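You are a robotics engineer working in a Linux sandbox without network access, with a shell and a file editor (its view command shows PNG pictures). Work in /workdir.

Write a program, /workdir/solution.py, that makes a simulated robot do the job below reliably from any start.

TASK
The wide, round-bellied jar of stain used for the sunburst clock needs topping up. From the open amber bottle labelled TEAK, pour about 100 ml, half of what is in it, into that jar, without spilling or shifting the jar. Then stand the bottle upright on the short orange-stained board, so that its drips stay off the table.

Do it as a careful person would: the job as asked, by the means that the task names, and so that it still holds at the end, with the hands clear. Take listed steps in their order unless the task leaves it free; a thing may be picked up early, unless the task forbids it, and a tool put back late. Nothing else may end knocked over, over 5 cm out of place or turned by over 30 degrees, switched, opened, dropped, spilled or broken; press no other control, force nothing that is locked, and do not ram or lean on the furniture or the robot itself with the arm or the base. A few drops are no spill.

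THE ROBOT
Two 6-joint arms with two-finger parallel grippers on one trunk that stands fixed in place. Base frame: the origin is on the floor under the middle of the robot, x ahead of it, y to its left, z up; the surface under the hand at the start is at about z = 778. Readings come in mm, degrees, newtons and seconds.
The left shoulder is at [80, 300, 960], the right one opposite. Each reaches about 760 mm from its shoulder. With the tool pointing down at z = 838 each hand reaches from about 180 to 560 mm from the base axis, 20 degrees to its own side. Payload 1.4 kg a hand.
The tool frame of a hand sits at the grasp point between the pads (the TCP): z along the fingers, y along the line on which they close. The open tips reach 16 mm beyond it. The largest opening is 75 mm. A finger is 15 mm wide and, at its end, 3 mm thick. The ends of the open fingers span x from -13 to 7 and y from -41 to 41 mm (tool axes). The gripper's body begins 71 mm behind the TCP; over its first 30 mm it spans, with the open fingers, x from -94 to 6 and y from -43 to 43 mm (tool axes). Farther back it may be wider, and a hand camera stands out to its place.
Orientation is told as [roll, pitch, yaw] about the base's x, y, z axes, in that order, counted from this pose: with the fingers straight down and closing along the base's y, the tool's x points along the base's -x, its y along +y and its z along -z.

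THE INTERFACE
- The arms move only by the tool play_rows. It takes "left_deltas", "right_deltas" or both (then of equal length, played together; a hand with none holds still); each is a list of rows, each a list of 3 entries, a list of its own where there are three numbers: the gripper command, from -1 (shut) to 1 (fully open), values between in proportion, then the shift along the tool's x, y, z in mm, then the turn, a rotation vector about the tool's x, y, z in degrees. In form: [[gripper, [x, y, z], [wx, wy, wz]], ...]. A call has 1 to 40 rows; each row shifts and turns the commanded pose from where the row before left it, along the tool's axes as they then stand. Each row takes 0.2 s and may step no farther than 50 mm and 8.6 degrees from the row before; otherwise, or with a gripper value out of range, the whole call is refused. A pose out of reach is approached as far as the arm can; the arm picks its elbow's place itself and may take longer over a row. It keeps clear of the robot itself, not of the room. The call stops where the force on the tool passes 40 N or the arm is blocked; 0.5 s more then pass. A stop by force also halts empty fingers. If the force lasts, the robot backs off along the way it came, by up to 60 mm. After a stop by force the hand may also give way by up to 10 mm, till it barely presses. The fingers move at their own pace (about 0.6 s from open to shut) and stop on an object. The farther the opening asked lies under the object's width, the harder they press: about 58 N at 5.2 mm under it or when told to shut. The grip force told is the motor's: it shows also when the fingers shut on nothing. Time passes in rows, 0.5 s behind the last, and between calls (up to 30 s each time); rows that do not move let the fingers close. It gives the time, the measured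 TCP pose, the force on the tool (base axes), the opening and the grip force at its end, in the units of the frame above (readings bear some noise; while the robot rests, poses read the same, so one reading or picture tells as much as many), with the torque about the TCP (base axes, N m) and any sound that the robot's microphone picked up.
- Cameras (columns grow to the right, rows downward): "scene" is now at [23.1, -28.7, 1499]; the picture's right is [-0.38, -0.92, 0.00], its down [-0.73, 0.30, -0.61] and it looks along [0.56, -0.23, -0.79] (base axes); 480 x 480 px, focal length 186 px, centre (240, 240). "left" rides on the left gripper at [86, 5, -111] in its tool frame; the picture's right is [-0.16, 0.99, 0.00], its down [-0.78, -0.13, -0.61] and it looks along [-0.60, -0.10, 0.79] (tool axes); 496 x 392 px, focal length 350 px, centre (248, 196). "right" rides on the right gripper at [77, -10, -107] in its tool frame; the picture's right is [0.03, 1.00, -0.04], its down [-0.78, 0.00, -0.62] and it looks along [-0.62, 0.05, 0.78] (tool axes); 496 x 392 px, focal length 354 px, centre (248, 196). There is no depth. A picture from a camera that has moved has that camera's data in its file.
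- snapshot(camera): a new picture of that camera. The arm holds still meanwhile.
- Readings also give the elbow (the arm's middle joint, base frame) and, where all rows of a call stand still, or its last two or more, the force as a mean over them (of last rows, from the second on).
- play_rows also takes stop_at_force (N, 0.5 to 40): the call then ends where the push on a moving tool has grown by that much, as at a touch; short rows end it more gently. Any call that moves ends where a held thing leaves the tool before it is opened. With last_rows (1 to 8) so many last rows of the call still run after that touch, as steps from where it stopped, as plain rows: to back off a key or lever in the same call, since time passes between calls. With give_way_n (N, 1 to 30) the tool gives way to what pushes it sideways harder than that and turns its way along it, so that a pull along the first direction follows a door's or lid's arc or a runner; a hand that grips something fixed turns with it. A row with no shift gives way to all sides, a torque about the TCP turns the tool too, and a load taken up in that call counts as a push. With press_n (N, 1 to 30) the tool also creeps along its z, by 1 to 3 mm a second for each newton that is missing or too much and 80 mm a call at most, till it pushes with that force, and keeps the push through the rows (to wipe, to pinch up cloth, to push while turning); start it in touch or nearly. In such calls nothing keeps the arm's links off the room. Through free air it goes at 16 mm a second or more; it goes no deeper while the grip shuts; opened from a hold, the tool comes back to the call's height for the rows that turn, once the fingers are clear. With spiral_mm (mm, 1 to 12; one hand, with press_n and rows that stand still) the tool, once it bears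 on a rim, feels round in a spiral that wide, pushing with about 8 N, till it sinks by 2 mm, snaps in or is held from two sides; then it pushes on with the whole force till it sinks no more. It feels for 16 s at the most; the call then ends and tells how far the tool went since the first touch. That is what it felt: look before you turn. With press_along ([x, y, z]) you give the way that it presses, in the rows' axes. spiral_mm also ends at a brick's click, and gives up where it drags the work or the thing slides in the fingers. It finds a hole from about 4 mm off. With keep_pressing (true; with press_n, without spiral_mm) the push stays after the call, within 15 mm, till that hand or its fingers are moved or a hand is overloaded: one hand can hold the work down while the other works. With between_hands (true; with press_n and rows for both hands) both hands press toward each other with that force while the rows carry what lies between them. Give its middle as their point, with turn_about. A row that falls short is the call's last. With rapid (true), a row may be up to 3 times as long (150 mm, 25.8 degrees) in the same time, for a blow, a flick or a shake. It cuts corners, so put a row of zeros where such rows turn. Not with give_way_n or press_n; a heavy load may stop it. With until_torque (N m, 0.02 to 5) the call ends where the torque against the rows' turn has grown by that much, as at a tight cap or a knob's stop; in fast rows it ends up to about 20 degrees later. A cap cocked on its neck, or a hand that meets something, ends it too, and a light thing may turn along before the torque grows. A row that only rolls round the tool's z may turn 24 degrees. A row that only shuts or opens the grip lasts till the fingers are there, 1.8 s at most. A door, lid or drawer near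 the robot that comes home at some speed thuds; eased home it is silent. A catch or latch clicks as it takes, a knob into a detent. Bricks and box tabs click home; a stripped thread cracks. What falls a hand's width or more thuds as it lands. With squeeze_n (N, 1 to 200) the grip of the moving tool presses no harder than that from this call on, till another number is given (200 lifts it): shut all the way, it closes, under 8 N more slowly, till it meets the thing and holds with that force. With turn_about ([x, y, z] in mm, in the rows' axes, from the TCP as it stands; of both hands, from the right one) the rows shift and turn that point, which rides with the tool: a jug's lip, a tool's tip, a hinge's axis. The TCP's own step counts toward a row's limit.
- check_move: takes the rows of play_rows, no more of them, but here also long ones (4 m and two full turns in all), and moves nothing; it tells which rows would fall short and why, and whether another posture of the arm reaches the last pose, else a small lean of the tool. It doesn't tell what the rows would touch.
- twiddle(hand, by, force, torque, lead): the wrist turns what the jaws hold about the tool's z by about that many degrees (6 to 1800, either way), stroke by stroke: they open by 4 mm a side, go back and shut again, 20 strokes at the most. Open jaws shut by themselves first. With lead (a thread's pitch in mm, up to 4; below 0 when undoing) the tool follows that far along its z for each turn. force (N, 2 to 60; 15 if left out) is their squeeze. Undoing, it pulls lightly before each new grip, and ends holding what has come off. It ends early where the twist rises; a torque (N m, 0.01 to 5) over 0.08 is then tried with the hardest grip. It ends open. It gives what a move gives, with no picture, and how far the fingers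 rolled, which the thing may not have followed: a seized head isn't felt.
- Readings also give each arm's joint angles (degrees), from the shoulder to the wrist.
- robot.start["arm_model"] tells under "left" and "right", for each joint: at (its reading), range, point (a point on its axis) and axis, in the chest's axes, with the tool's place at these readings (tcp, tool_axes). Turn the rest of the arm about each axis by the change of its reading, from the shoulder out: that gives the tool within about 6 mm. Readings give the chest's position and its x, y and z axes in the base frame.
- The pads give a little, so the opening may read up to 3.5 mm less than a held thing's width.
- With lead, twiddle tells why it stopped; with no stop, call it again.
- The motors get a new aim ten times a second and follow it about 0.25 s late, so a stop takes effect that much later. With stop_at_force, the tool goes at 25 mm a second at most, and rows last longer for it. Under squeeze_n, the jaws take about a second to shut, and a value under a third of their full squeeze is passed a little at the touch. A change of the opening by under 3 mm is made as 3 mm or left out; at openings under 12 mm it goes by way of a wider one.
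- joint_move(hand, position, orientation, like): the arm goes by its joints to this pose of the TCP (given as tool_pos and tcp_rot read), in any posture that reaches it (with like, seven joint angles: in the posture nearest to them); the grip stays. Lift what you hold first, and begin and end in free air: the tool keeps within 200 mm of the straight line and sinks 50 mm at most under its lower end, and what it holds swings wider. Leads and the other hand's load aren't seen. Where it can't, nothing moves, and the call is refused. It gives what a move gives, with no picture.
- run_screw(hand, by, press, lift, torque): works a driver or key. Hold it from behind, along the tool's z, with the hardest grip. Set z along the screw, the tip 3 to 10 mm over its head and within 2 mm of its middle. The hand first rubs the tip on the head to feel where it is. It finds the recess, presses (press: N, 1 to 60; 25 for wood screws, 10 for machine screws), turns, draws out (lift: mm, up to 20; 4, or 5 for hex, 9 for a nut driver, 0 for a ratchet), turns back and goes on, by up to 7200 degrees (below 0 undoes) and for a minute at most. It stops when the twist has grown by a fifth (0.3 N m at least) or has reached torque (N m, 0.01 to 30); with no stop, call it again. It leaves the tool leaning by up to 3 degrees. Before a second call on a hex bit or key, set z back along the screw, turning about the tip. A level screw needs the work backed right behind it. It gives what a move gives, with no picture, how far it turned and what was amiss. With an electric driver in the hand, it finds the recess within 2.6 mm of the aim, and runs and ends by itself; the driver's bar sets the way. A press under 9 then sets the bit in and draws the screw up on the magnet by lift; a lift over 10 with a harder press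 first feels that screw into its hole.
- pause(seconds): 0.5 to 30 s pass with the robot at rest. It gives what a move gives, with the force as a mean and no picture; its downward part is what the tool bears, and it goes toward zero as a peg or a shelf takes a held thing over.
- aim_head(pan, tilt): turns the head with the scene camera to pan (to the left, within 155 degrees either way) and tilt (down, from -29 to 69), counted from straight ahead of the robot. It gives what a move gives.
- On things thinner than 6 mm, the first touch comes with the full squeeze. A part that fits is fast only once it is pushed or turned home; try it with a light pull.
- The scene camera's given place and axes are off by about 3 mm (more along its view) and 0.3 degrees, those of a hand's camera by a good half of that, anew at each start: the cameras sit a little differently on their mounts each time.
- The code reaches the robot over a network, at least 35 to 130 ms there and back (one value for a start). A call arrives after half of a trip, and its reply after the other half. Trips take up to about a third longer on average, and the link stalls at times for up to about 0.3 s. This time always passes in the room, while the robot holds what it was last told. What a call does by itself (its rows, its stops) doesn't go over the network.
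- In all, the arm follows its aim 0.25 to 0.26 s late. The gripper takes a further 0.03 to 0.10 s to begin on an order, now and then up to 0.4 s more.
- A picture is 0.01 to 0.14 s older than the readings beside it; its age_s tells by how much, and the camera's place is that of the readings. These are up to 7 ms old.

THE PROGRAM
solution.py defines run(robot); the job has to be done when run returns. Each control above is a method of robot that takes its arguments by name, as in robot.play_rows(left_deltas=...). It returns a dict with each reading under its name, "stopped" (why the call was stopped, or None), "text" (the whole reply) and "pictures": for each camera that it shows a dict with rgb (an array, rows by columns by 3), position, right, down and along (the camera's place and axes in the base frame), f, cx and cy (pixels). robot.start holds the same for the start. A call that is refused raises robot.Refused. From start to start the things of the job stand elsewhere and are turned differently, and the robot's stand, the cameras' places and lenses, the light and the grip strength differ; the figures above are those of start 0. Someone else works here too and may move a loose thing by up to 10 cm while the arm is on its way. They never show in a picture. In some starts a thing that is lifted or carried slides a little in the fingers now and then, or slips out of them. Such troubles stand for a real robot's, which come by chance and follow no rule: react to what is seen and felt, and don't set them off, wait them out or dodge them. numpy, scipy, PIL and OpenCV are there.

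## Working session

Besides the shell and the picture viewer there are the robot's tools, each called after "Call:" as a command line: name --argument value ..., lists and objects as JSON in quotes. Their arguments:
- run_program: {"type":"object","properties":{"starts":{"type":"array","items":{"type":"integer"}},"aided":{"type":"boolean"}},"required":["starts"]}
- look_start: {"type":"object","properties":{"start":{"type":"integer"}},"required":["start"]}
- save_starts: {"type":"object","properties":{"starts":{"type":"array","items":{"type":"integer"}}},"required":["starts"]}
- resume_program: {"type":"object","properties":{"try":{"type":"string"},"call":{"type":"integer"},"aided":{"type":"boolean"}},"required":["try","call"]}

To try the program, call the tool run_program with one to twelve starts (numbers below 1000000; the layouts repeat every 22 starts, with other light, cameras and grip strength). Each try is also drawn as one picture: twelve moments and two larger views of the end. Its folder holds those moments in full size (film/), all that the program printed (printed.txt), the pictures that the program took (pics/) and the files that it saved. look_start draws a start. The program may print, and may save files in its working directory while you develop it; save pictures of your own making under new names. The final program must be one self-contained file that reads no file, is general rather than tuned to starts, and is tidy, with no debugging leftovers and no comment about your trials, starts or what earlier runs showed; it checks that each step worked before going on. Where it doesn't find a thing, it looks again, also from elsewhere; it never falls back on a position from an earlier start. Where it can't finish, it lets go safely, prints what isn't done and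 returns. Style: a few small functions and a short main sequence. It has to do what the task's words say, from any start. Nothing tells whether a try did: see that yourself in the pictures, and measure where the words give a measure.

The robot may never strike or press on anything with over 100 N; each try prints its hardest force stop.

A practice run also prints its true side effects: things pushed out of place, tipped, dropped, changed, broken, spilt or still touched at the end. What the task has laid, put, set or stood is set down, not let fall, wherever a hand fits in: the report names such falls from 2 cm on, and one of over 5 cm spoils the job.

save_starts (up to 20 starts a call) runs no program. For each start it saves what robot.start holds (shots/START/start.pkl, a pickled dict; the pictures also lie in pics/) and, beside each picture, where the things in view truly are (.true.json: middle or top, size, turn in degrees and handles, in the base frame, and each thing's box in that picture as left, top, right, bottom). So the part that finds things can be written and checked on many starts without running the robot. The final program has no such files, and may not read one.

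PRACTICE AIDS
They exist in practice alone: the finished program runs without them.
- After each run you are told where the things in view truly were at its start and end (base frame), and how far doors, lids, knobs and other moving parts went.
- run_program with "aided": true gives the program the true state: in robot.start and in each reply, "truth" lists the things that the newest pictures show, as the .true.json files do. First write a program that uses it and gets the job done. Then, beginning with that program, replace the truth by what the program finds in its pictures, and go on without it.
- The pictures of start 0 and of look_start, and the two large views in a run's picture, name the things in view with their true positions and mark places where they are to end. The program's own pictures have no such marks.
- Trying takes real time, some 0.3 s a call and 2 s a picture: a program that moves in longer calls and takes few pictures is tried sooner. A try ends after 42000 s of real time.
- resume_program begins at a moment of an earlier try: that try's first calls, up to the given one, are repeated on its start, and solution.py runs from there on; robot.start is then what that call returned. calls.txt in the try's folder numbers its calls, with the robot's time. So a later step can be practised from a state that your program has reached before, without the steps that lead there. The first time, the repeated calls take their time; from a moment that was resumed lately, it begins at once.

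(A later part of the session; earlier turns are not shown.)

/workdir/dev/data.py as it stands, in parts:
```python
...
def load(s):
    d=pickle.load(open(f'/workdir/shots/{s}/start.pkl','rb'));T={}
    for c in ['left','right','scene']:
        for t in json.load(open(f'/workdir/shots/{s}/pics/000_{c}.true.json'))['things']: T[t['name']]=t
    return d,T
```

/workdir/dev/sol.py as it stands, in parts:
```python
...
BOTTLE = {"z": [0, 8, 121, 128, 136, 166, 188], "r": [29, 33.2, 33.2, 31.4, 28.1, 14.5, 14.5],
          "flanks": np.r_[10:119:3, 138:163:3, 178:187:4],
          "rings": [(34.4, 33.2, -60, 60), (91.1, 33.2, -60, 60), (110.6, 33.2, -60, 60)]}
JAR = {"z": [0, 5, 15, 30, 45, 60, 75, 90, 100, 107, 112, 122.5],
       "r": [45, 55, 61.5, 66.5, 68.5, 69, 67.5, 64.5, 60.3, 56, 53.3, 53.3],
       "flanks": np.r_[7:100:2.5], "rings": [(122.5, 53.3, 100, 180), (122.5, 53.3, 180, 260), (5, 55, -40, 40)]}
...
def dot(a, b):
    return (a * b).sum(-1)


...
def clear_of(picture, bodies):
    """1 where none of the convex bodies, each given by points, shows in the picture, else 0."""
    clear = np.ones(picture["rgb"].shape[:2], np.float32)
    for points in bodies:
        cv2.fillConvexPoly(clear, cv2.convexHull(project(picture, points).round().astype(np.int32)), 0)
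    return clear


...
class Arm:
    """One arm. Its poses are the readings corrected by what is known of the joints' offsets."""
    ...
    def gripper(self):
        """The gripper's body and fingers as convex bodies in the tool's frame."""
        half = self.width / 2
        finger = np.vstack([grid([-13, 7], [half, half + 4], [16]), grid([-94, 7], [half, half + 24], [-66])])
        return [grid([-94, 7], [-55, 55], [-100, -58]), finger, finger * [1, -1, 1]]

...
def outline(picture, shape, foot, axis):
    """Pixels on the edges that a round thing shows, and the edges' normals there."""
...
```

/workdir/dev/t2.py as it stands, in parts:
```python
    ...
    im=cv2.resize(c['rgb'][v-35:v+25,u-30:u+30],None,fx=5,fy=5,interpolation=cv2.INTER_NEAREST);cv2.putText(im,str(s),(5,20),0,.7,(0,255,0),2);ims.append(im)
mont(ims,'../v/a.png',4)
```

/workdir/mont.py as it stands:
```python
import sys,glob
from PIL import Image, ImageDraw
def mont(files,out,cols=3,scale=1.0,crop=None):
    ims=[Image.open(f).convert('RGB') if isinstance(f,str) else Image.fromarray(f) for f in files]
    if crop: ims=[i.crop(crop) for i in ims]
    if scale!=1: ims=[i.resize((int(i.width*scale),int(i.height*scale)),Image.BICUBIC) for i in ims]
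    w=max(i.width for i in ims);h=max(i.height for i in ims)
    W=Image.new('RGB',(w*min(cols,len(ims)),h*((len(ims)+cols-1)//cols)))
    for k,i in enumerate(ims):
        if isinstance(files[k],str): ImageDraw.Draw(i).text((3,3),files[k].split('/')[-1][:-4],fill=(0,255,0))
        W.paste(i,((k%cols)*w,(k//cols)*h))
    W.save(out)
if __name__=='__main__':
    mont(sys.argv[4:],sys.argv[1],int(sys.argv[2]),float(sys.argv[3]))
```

```bash
cd /workdir/dev && sed -n '14,60p' ../runs/013_start0/notes.txt | grep -v '^  File\|^    '; echo; grep -v '^  File\|^    \|^  side\|^  pour' ../runs/013_start7/notes.txt | sed -n '7,100p'
cat > show.py <<'E'
"""show.py run [call numbers]: hand pictures with the fitted outlines"""
import sys,pickle;sys.path.insert(0,'..')
from sol import *
from mont import mont
def pics(run):
    L=pickle.load(open(f'/workdir/runs/{run}/log.pkl','rb'));o=[]
    for n,k,r in L:
        if n=='picture':
            k['fits']=[];a=Arm.__new__(Arm);a.width=k['width'];k['pic']['clear']=clear_of(k['pic'],a.gripper());o.append(k)
        if n=='fit': o[-1]['fits'].append(k)
    return o
def draw(k,fits=None):
    c=k['pic'];im=np.ascontiguousarray(c['rgb'].copy())
    cv2.drawContours(im,cv2.findContours((1-c['clear']).astype('uint8'),1,1)[0],-1,(0,120,255))
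    for f in fits or k['fits']:
        for u,v in outline(c,JAR if f['jar'] else BOTTLE,*f['out'][:2])[0]: cv2.circle(im,(int(round(u)),int(round(v))),1,(0,255,0),-1)
    cv2.putText(im,f"{k['n']} "+' '.join('%.2f'%f['out'][2] for f in fits or k['fits']),(5,18),0,.6,(0,255,0),2);return im
if __name__=='__main__':
    ims=[]
    for a in sys.argv[1:]:
        run,_,ns=a.partition(':');ims+=[draw(k) for k in pics(run) if (str(k['n']) in ns.split(',') if ns else k['fits'])]
    mont(ims,'../v/a.png',3 if len(ims)<10 else 4,1 if len(ims)<10 else .8)
E
python3 show.py 013_start0
```

```text
#7 t13 l 18 at [ 250.5    4.3 1052.7] lag [-0.1  2.4 -0.2] w 75.0 m17 
  fit bottle mid [ -4.4  -0.2 217.3] axis [  0.9 -63.2] share 0.75 dt 0.07
  offsets [-0.1 -0.4 -1.  -1.5  0.9  0. ] foot [ 295.6 -101.2  782.5] true [289.0, -99.0, 872.0] 0
#9 t17 l 14 at [262.  -19.8 920.7] lag [ 0.6 -0.8  3.9] w 75.0 m18 
  fit bottle mid [  9.2   4.2 105.9] axis [  0.4 -19.1] share 0.80 dt 0.07
  offsets [-0.1 -0.3 -0.5 -2.2  1.2  0. ] foot [ 299.  -107.2  781.4] true [289.0, -99.0, 872.0] 0
#11 t19 l 8 at [278.4 -56.8 871. ] lag [-1.1  2.4 -0.4] w 75.0 m19 
#12 t20 l 1 at [279.9 -59.8 873.9] lag [-1.1  2.7 -1.9] w 75.0 m26 
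  fit bottle mid [-19.3  -3.   48. ] axis [ -0.  -21.5] share 0.87 dt 0.07
  offsets [-0.1 -0.1 -0.5 -1.   0.7  0.1] foot [ 296.7 -104.6  774.3] true [289.0, -99.0, 872.0] 0
#14 t22 l 6 at [287.8 -81.7 870.1] lag [-0.9  3.4 -0.1] w 75.0 m26 
  fit bottle mid [-7.4 -0.7 24.7] axis [ -0.3 -19.7] share 0.84 dt 0.06
  offsets [-0.1 -0.1 -0.5 -1.   0.5  0.1] foot [ 296.8 -104.9  774.1] true [289.0, -99.0, 872.0] 0
#16 t24 l 8 at [ 299.7 -109.2  869.8] lag [0.5 2.8 1.5] w 75.0 m31 
#17 t25 l 2 at [ 297.5 -109.   867.2] lag [-0.4  2.4  0.5] w 75.0 m38 
  fit bottle mid [-0.7  0.4 -3.7] axis [  0.1 -19.3] share 0.88 dt 0.07
  offsets [-0.  -0.1 -0.5 -1.3  0.5 -0.1] foot [ 297.  -105.8  776.2] true [289.0, -99.0, 872.0] 0
#19 t27 l 3 at [ 298.8 -109.5  868.4] lag [0.3 2.4 0.6] w 60.1 m38 
  fit bottle mid [-9.8 -2.9  3.4] axis [ -0.5 -18.7] share 0.56 dt 0.08
#21 t30 l 13 at [ 292.3 -100.   883.5] lag [ -6.5  12.3 -23.8] w 60.1 m38 true [281.0, -91.0, 887.0] 5
  fit bottle mid [-9.8 -2.9  3.4] axis [ -0.5 -18.5] share 0.61 dt 0.08
#23 t36 l 22 at [ 295.7 -106.4 1043.4] lag [ -3.1   6.  -28.4] w 60.1 m41 true [283.0, -101.0, 1044.0] 0
#24  spot jar [618.1   0.  778. ] score 0.77 true [645.0, 4.0, 840.0] 0
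  pour left [ 19.9 -24.    1. ]
#25 t44 l 36 at [ 555.1  133.9 1056.2] lag [ -7.4   1.1 -20.2] w 60.1 m57 true [540.0, 137.0, 1062.0] 4
#26 t51 l 31 at [ 559.4  139.9 1038.1] lag [ -7.6   2.3 -16. ] w 60.1 m49 true [544.0, 142.0, 1041.0] 60
  fit bottle mid [-1.3 -9.6 28.9] axis [ -0.6 -18.8] share 0.32 dt 0.08
Traceback (most recent call last):
<run_path>.Trouble: the hand's camera does not show the thing where it should be


#7 t13 r 14 at [ 323.8 -140.8 1053. ] lag [ 2.2  1.8 -1.2] w 75.0 m16 
  fit bottle mid [-20.2   2.5 208.3] axis [ -0.3 -67.2] share 0.74 dt 0.08
  offsets [-0.1  0.7 -0.3  1.   1.1 -0.3] foot [ 428.1 -134.   778.6] true [436.0, -139.0, 870.0] 0
#9 t17 r 18 at [ 336.  -140.9  915.8] lag [0.9 1.2 1.9] w 75.0 m13 
  fit bottle mid [12.  -3.3 99.6] axis [  2.1 -19.7] share 0.86 dt 0.07
  offsets [-0.2  0.6 -0.4  0.7  0.6  1.2] foot [ 426.2 -134.1  778.3] true [436.0, -139.0, 870.0] 0
#11 t20 r 7 at [ 371.4 -140.   868.6] lag [-3.  -1.1 -1.8] w 75.0 m13 
#12 t20 r 1 at [ 376.2 -138.4  871.9] lag [-2.1 -1.8 -2.2] w 75.0 m15 
  fit bottle mid [-17.2  -2.8  48.8] axis [  0.  -20.1] share 0.86 dt 0.06
  offsets [-0.1  0.7 -0.4  0.9  0.1  1.3] foot [ 426.9 -135.2  776.2] true [436.0, -139.0, 870.0] 0
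#14 t22 r 6 at [ 403.5 -134.2  873.4] lag [-1.6  0.9  1. ] w 75.0 m15 
#15 t23 r 1 at [ 403.6 -136.7  869.4] lag [-1.   1.2  0.2] w 75.0 m20 
  fit bottle mid [-8.8 -1.5 22.2] axis [  0.  -20.3] share 0.88 dt 0.06
  offsets [-0.   0.6 -0.4  1.  -0.   1.3] foot [ 427.2 -135.7  775.8] true [436.0, -139.0, 870.0] 0
#17 t26 r 8 at [ 431.7 -136.3  871.8] lag [-0.5  0.4  2.2] w 75.0 m20 
#18 t26 r 1 at [ 431.  -136.3  868.8] lag [-0.7 -0.4  1.3] w 75.0 m25 
  fit bottle mid [ 0.2 -0.2 -3.3] axis [  0.1 -20.2] share 0.95 dt 0.06
  offsets [-0.   0.6 -0.4  1.1 -0.2  1.6] foot [ 427.4 -136.2  775.2] true [436.0, -139.0, 870.0] 0
#20 t28 r 3 at [ 431.1 -135.5  868.7] lag [-0.1 -0.2  1.7] w 60.0 m25 
  fit bottle mid [-4.3 -0.5 -0.6] axis [ -0.7 -23.5] share 0.58 dt 0.08
#22 t32 r 13 at [ 422.5 -140.   887.9] lag [ -8.4  -4.6 -19.2] w 60.0 m25 true [427.0, -144.0, 888.0] 4
  fit bottle mid [-4.2 -0.4 -0.4] axis [ -0.6 -23.2] share 0.59 dt 0.08
#24 t37 r 22 at [ 427.  -138.  1044.5] lag [ -3.9  -2.5 -22.7] w 59.7 m28 true [429.0, -142.0, 1042.0] 3
#25  spot jar [705.   20.6 778. ] score 0.89 true [714.0, 14.0, 837.0] 0
#26 t41 r 18 at [ 598.5 -102.1 1051.4] lag [ -6.6  -0.4 -19.3] w 59.7 m52 true [599.0, -102.0, 1051.0] 3
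#27 t48 r 29 at [ 604.  -105.7 1037.4] lag [ -3.8  -1.8 -14.8] w 59.8 m54 true [606.0, -113.0, 1033.0] 60
  fit bottle mid [ 2.5 -0.1  2.3] axis [  0.3 -26.2] share 0.75 dt 0.08
  fit jar mid [-59.  132.  177.9] axis [-55.2 -25. ] share 0.70 dt 0.08 room [706.   16.7 840.2] true [714.0, 14.0, 837.0] 0
  MOVED lid [458.0, -290.0, 784.0] -> [1079. -204.  855.] call 29
#29 t53 r 23 at [761.8 -60.1 972.5] lag [ -3.7   4.3 -24.5] w 59.8 m11 true [767.0, -62.0, 965.0] 67
#30 t55 r 5 at [763.9 -67.3 960.3] lag [ -1.6   3.1 -21.4] w 59.8 m12 true [769.0, -70.0, 953.0] 68
#31 t56 r 2 at [762.1 -67.5 951.2] lag [ -1.3   1.8 -27.5] w 59.8 m16 true [768.0, -70.0, 943.0] 67
#32 t57 r 2 at [761.9 -67.5 951.4] lag [ -1.2   0.5 -33.3] w 59.8 m16 true [768.0, -70.0, 942.0] 67
  fit bottle mid [2.9 0.3 1.5] axis [  1.3 -32.5] share 0.57 dt 0.08
#34 t58 r 2 at [761.8 -67.9 950.7] lag [ -1.3   0.9 -36.2] w 59.8 m16 true [768.0, -71.0, 942.0] 69
#36 t59 r 2 at [762.1 -68.3 951.8] lag [ -1.2   1.2 -37.2] w 59.8 m16 true [768.0, -72.0, 943.0] 72
#38 t60 r 2 at [762.4 -69.7 954. ] lag [ -0.9   0.5 -37.2] w 59.8 m16 true [768.0, -73.0, 946.0] 74
#40 t62 r 2 at [762.3 -69.1 956.4] lag [ -1.1   1.5 -37.1] w 59.8 m16 true [769.0, -73.0, 948.0] 77
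#42 t63 r 1 at [762.7 -69.9 957.7] lag [ -0.7   0.9 -36.7] w 59.8 m16 true [769.0, -73.0, 950.0] 79
#44 t64 r 1 at [762.  -68.4 958. ] lag [ -1.4   2.5 -37.4] w 59.8 m16 true [769.0, -74.0, 951.0] 80
#46 t64 r 1 at [762.7 -69.3 959.1] lag [ -0.8   1.8 -37.3] w 59.8 m16 true [769.0, -74.0, 952.0] 81
#48 t65 r 1 at [762.7 -70.4 959.3] lag [ -0.7   0.8 -38.1] w 59.8 m16 true [769.0, -74.0, 951.0] 82
#50 t66 r 1 at [762.7 -70.1 959.8] lag [ -0.7   1.2 -38.6] w 59.8 m16 true [769.0, -74.0, 952.0] 83
#52 t67 r 1 at [763.  -70.  961.2] lag [ -0.4   1.3 -38.2] w 59.8 m16 true [769.0, -74.0, 954.0] 84
#54 t68 r 1 at [762.3 -68.8 961.7] lag [ -1.1   2.5 -38.7] w 59.8 m16 true [770.0, -74.0, 955.0] 86
#56 t69 r 1 at [763.2 -70.3 963.1] lag [ -0.3   1.1 -38.3] w 59.8 m16 true [770.0, -74.0, 956.0] 87
#58 t70 r 1 at [763.5 -70.  964.5] lag [  0.1   1.4 -37.9] w 59.8 m16 true [770.0, -74.0, 957.0] 88
#60 t71 r 1 at [763.4 -70.7 965.2] lag [  0.    0.7 -38.2] w 59.8 m16 true [770.0, -74.0, 958.0] 89
#73 t81 r 3 at [763.3 -70.5 963.4] lag [ -0.2   0.8 -36.9] w 59.8 m16 true [770.0, -74.0, 956.0] 86
#76 t84 r 3 at [763.5 -70.6 962. ] lag [  0.1   0.6 -35.3] w 59.8 m16 true [770.0, -74.0, 955.0] 83
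#79 t88 r 9 at [762.7 -68.  952.2] lag [ -0.5   0.3 -33.2] w 59.8 m16 true [769.0, -71.0, 944.0] 68
#80 t93 r 20 at [ 606.2 -106.5 1064.8] lag [  2.    0.9 -20.3] w 59.8 m17 true [610.0, -115.0, 1058.0] 60
#81 t98 r 24 at [ 599.2 -107.4 1057.6] lag [ -5.1  -0.1 -10.7] w 59.7 m38 true [600.0, -108.0, 1050.0] 7
  MOVED lid [1079.0, -204.0, 855.0] -> [ 458. -290.  784.] call 82
#82  spot board [410.6  91.2 778. ] score 0.95 true [417.0, 88.0, 784.0] 0
#83 t105 r 28 at [ 413.9   87.1 1039.8] lag [ -0.4  -3.7 -19. ] w 59.7 m38 true [419.0, 81.0, 1028.0] 9
#84  spot board [410.6  91.2 778. ] score 0.94 true [417.0, 88.0, 784.0] 0
#85 t107 r 8 at [408.6  88.3 982. ] lag [-1.6 -6.1 -5.5] w 59.7 m59 true [414.0, 82.0, 971.0] 7
  fit bottle mid [2.5 0.  2. ] axis [  1.2 -32.7] share 0.54 dt 0.08
Traceback (most recent call last):
<run_path>.Trouble: the hand's camera does not show the thing where it should be
```

View /workdir/v/a.png

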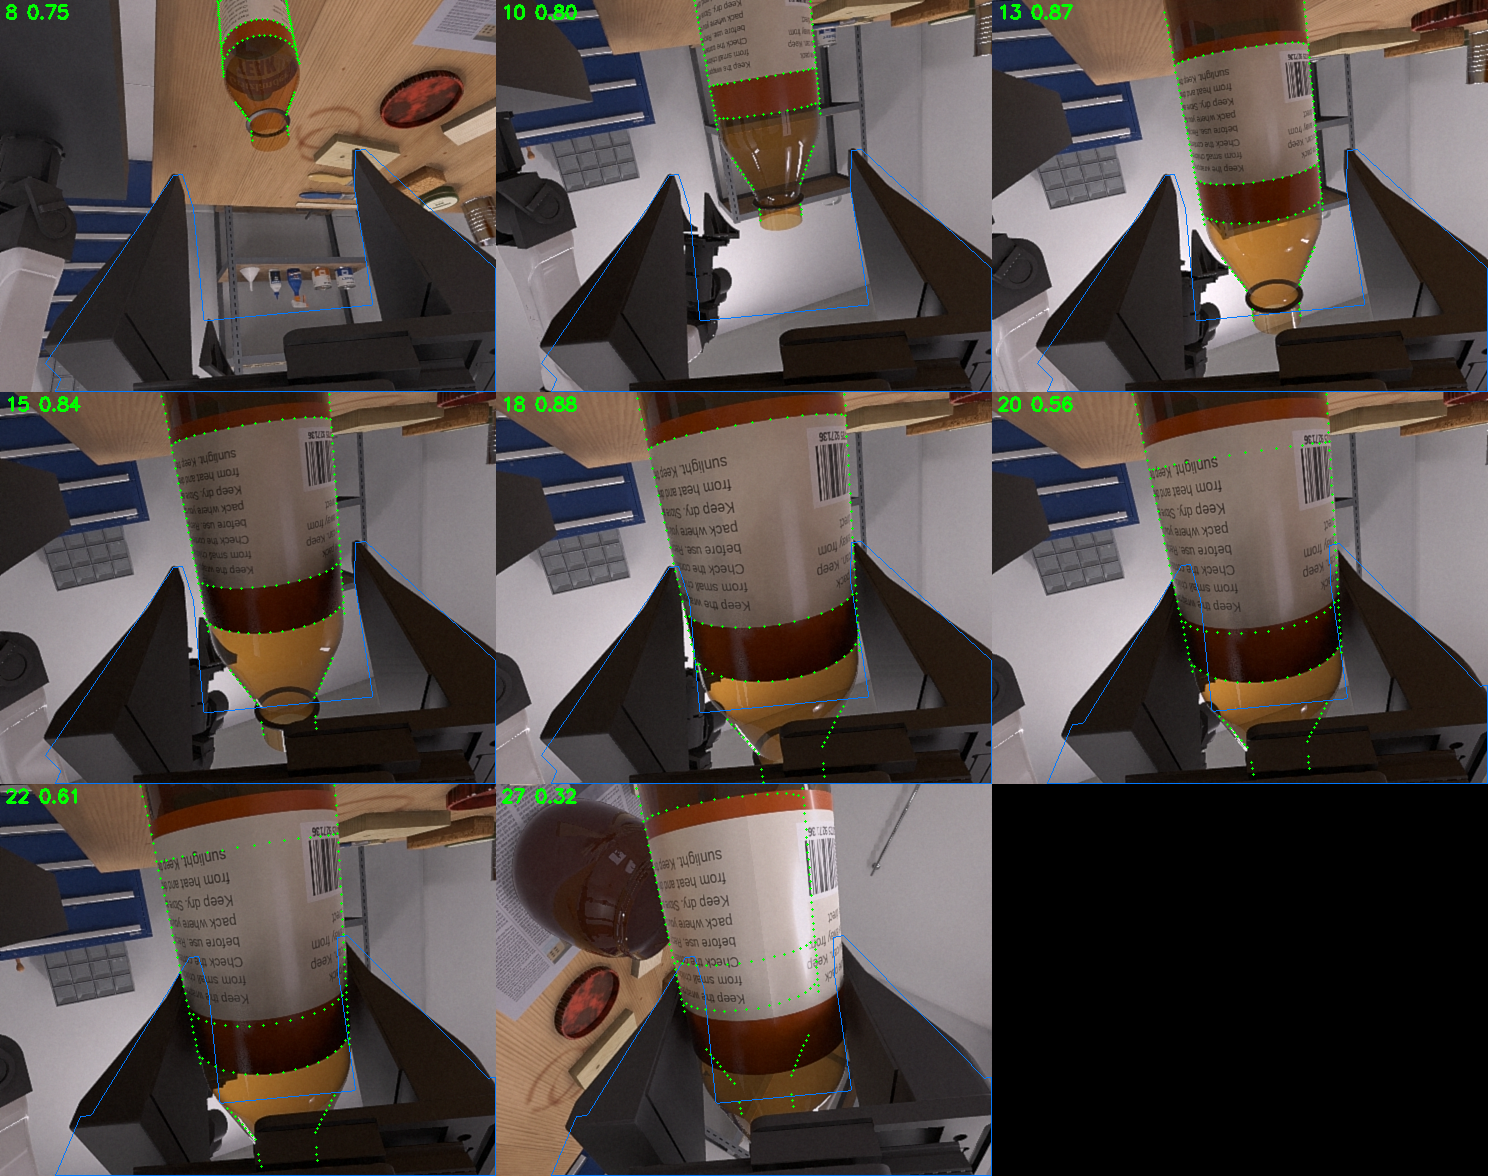

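```bash
cd /workdir/dev && python3 show.py 013_start7:19,23,28,33,39,45,53,59,63,71,75,86
```

```text
(no output)
```

View /workdir/v/a.png

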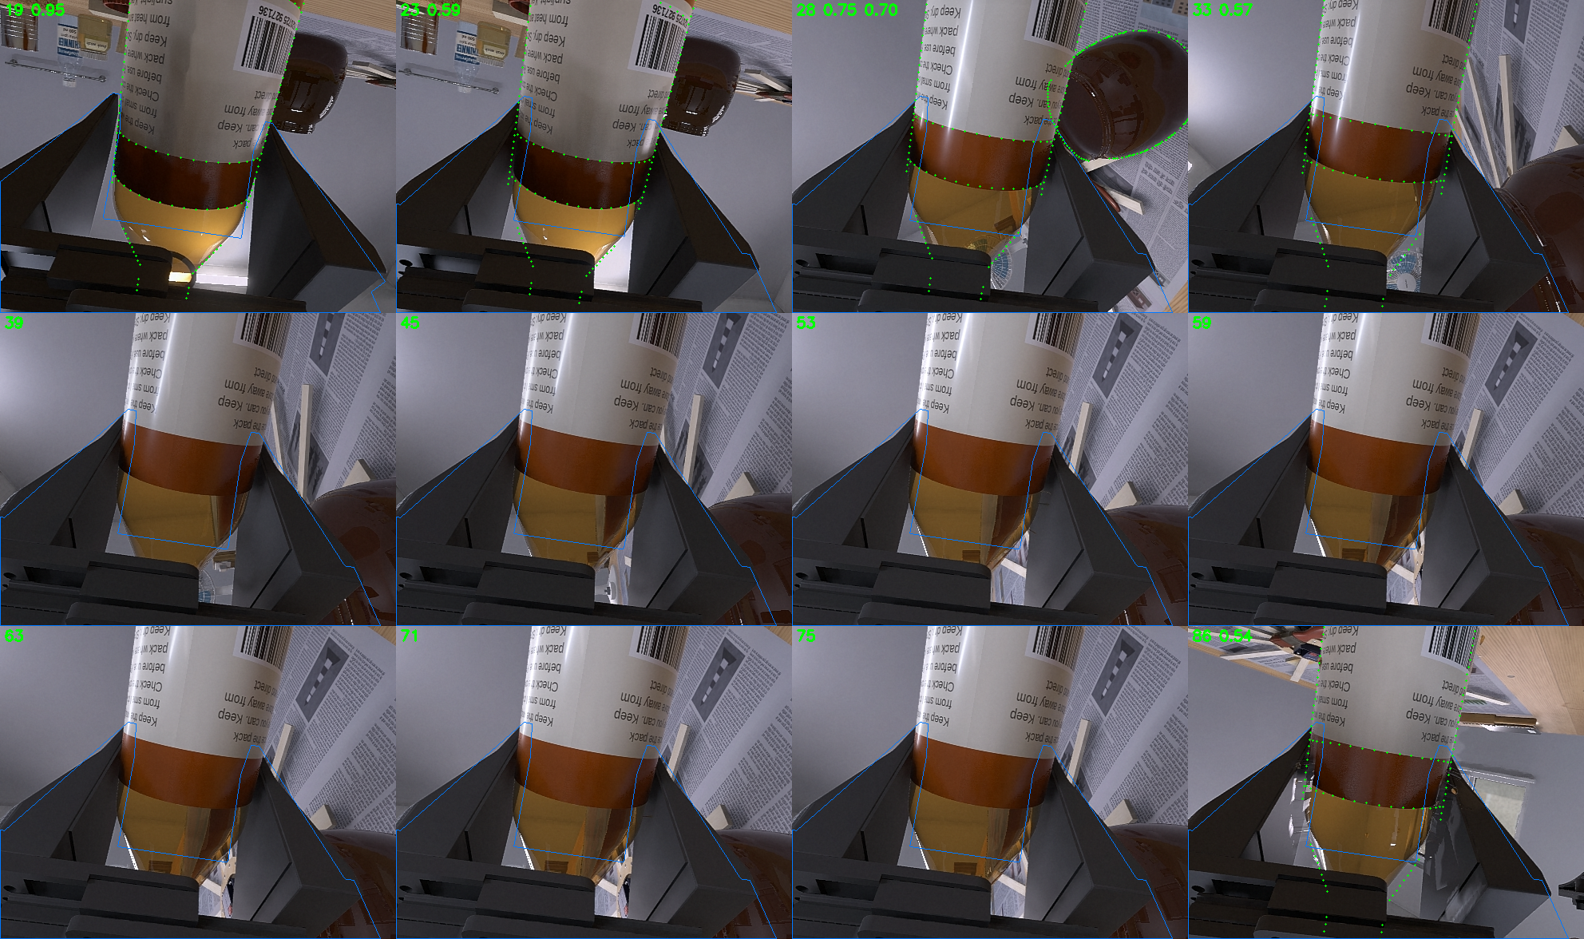

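```bash
cd /workdir/dev && cat > t3.py <<'E'
from show import *
P=pics('013_start7');ims=[];ch=[]
for k in P:
    if k['n'] in (37,41,49,55,59,63,71,78):
        im=k['pic']['rgb'][200:340,190:330];ims.append(np.clip(im*1.8,0,255).astype('uint8'))
        f=cv2.GaussianBlur(im.astype('f')+4,(0,0),.7);c=np.log(f[...,0]/f[...,1]);d=np.log(f[...,1]/f[...,2]);ch.append(np.clip(np.dstack([128+(d-c)*250]*3),0,255).astype('uint8'))
mont(ims[:4]+ch[:4]+ims[4:]+ch[4:],'../v/a.png',4,2.5)
E
python3 t3.py
```

```text
(no output)
```

View /workdir/v/a.png

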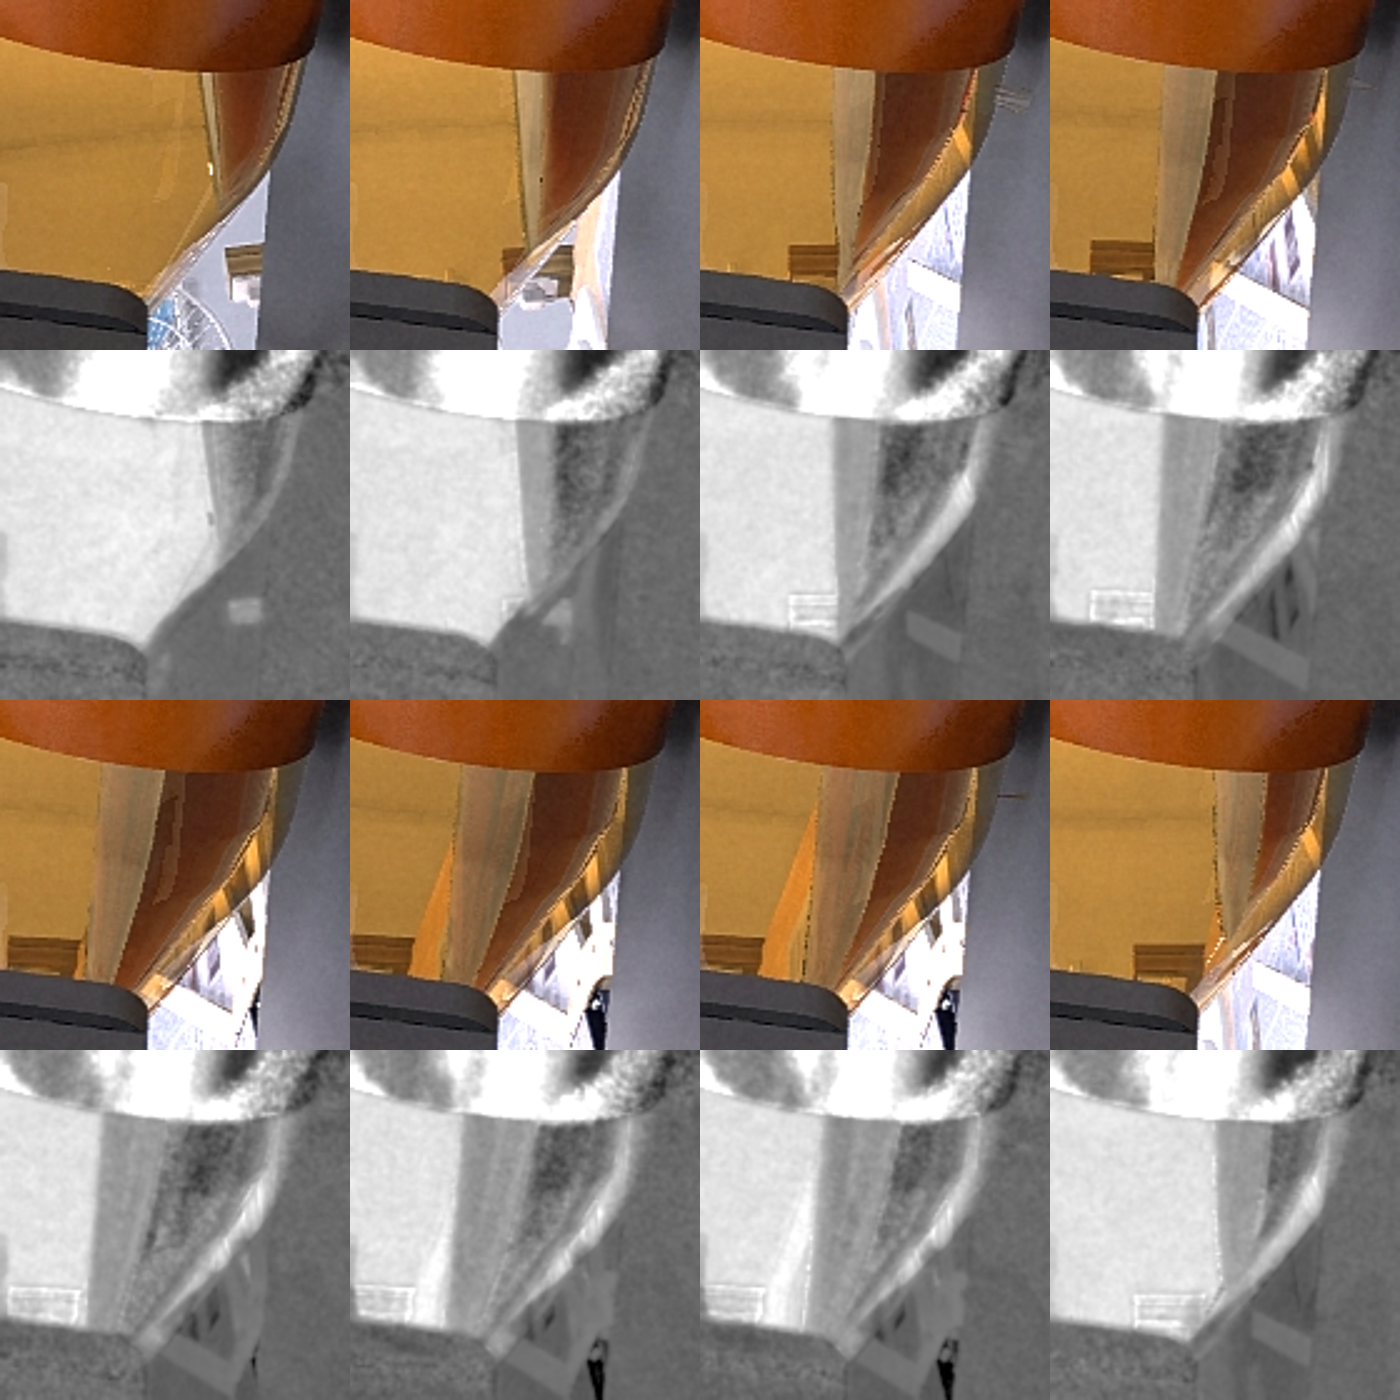

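```bash
cd /workdir/dev && cat > t3.py <<'E'
from show import *
ims=[]
for run,ns in (('013_start7',(23,33,86)),('013_start0',(27,))):
  for k in pics(run):
    if k['n'] in ns:
        f=np.log(k['pic']['rgb'].astype('f')+15)
        for w in (0,.85):
            g=cv2.GaussianBlur(f-w*f.mean(-1,keepdims=True),(0,0),1.0);gx,gy=cv2.Sobel(g,-1,1,0),cv2.Sobel(g,-1,0,1)
            m=np.sqrt(dot(gx,gx)+dot(gy,gy));ims.append(np.clip(np.dstack([m*(1200 if w else 300)]*3),0,255).astype('uint8'))
mont(ims[::2]+ims[1::2],'../v/a.png',4,.8)
E
python3 t3.py
```

```text
(no output)
```

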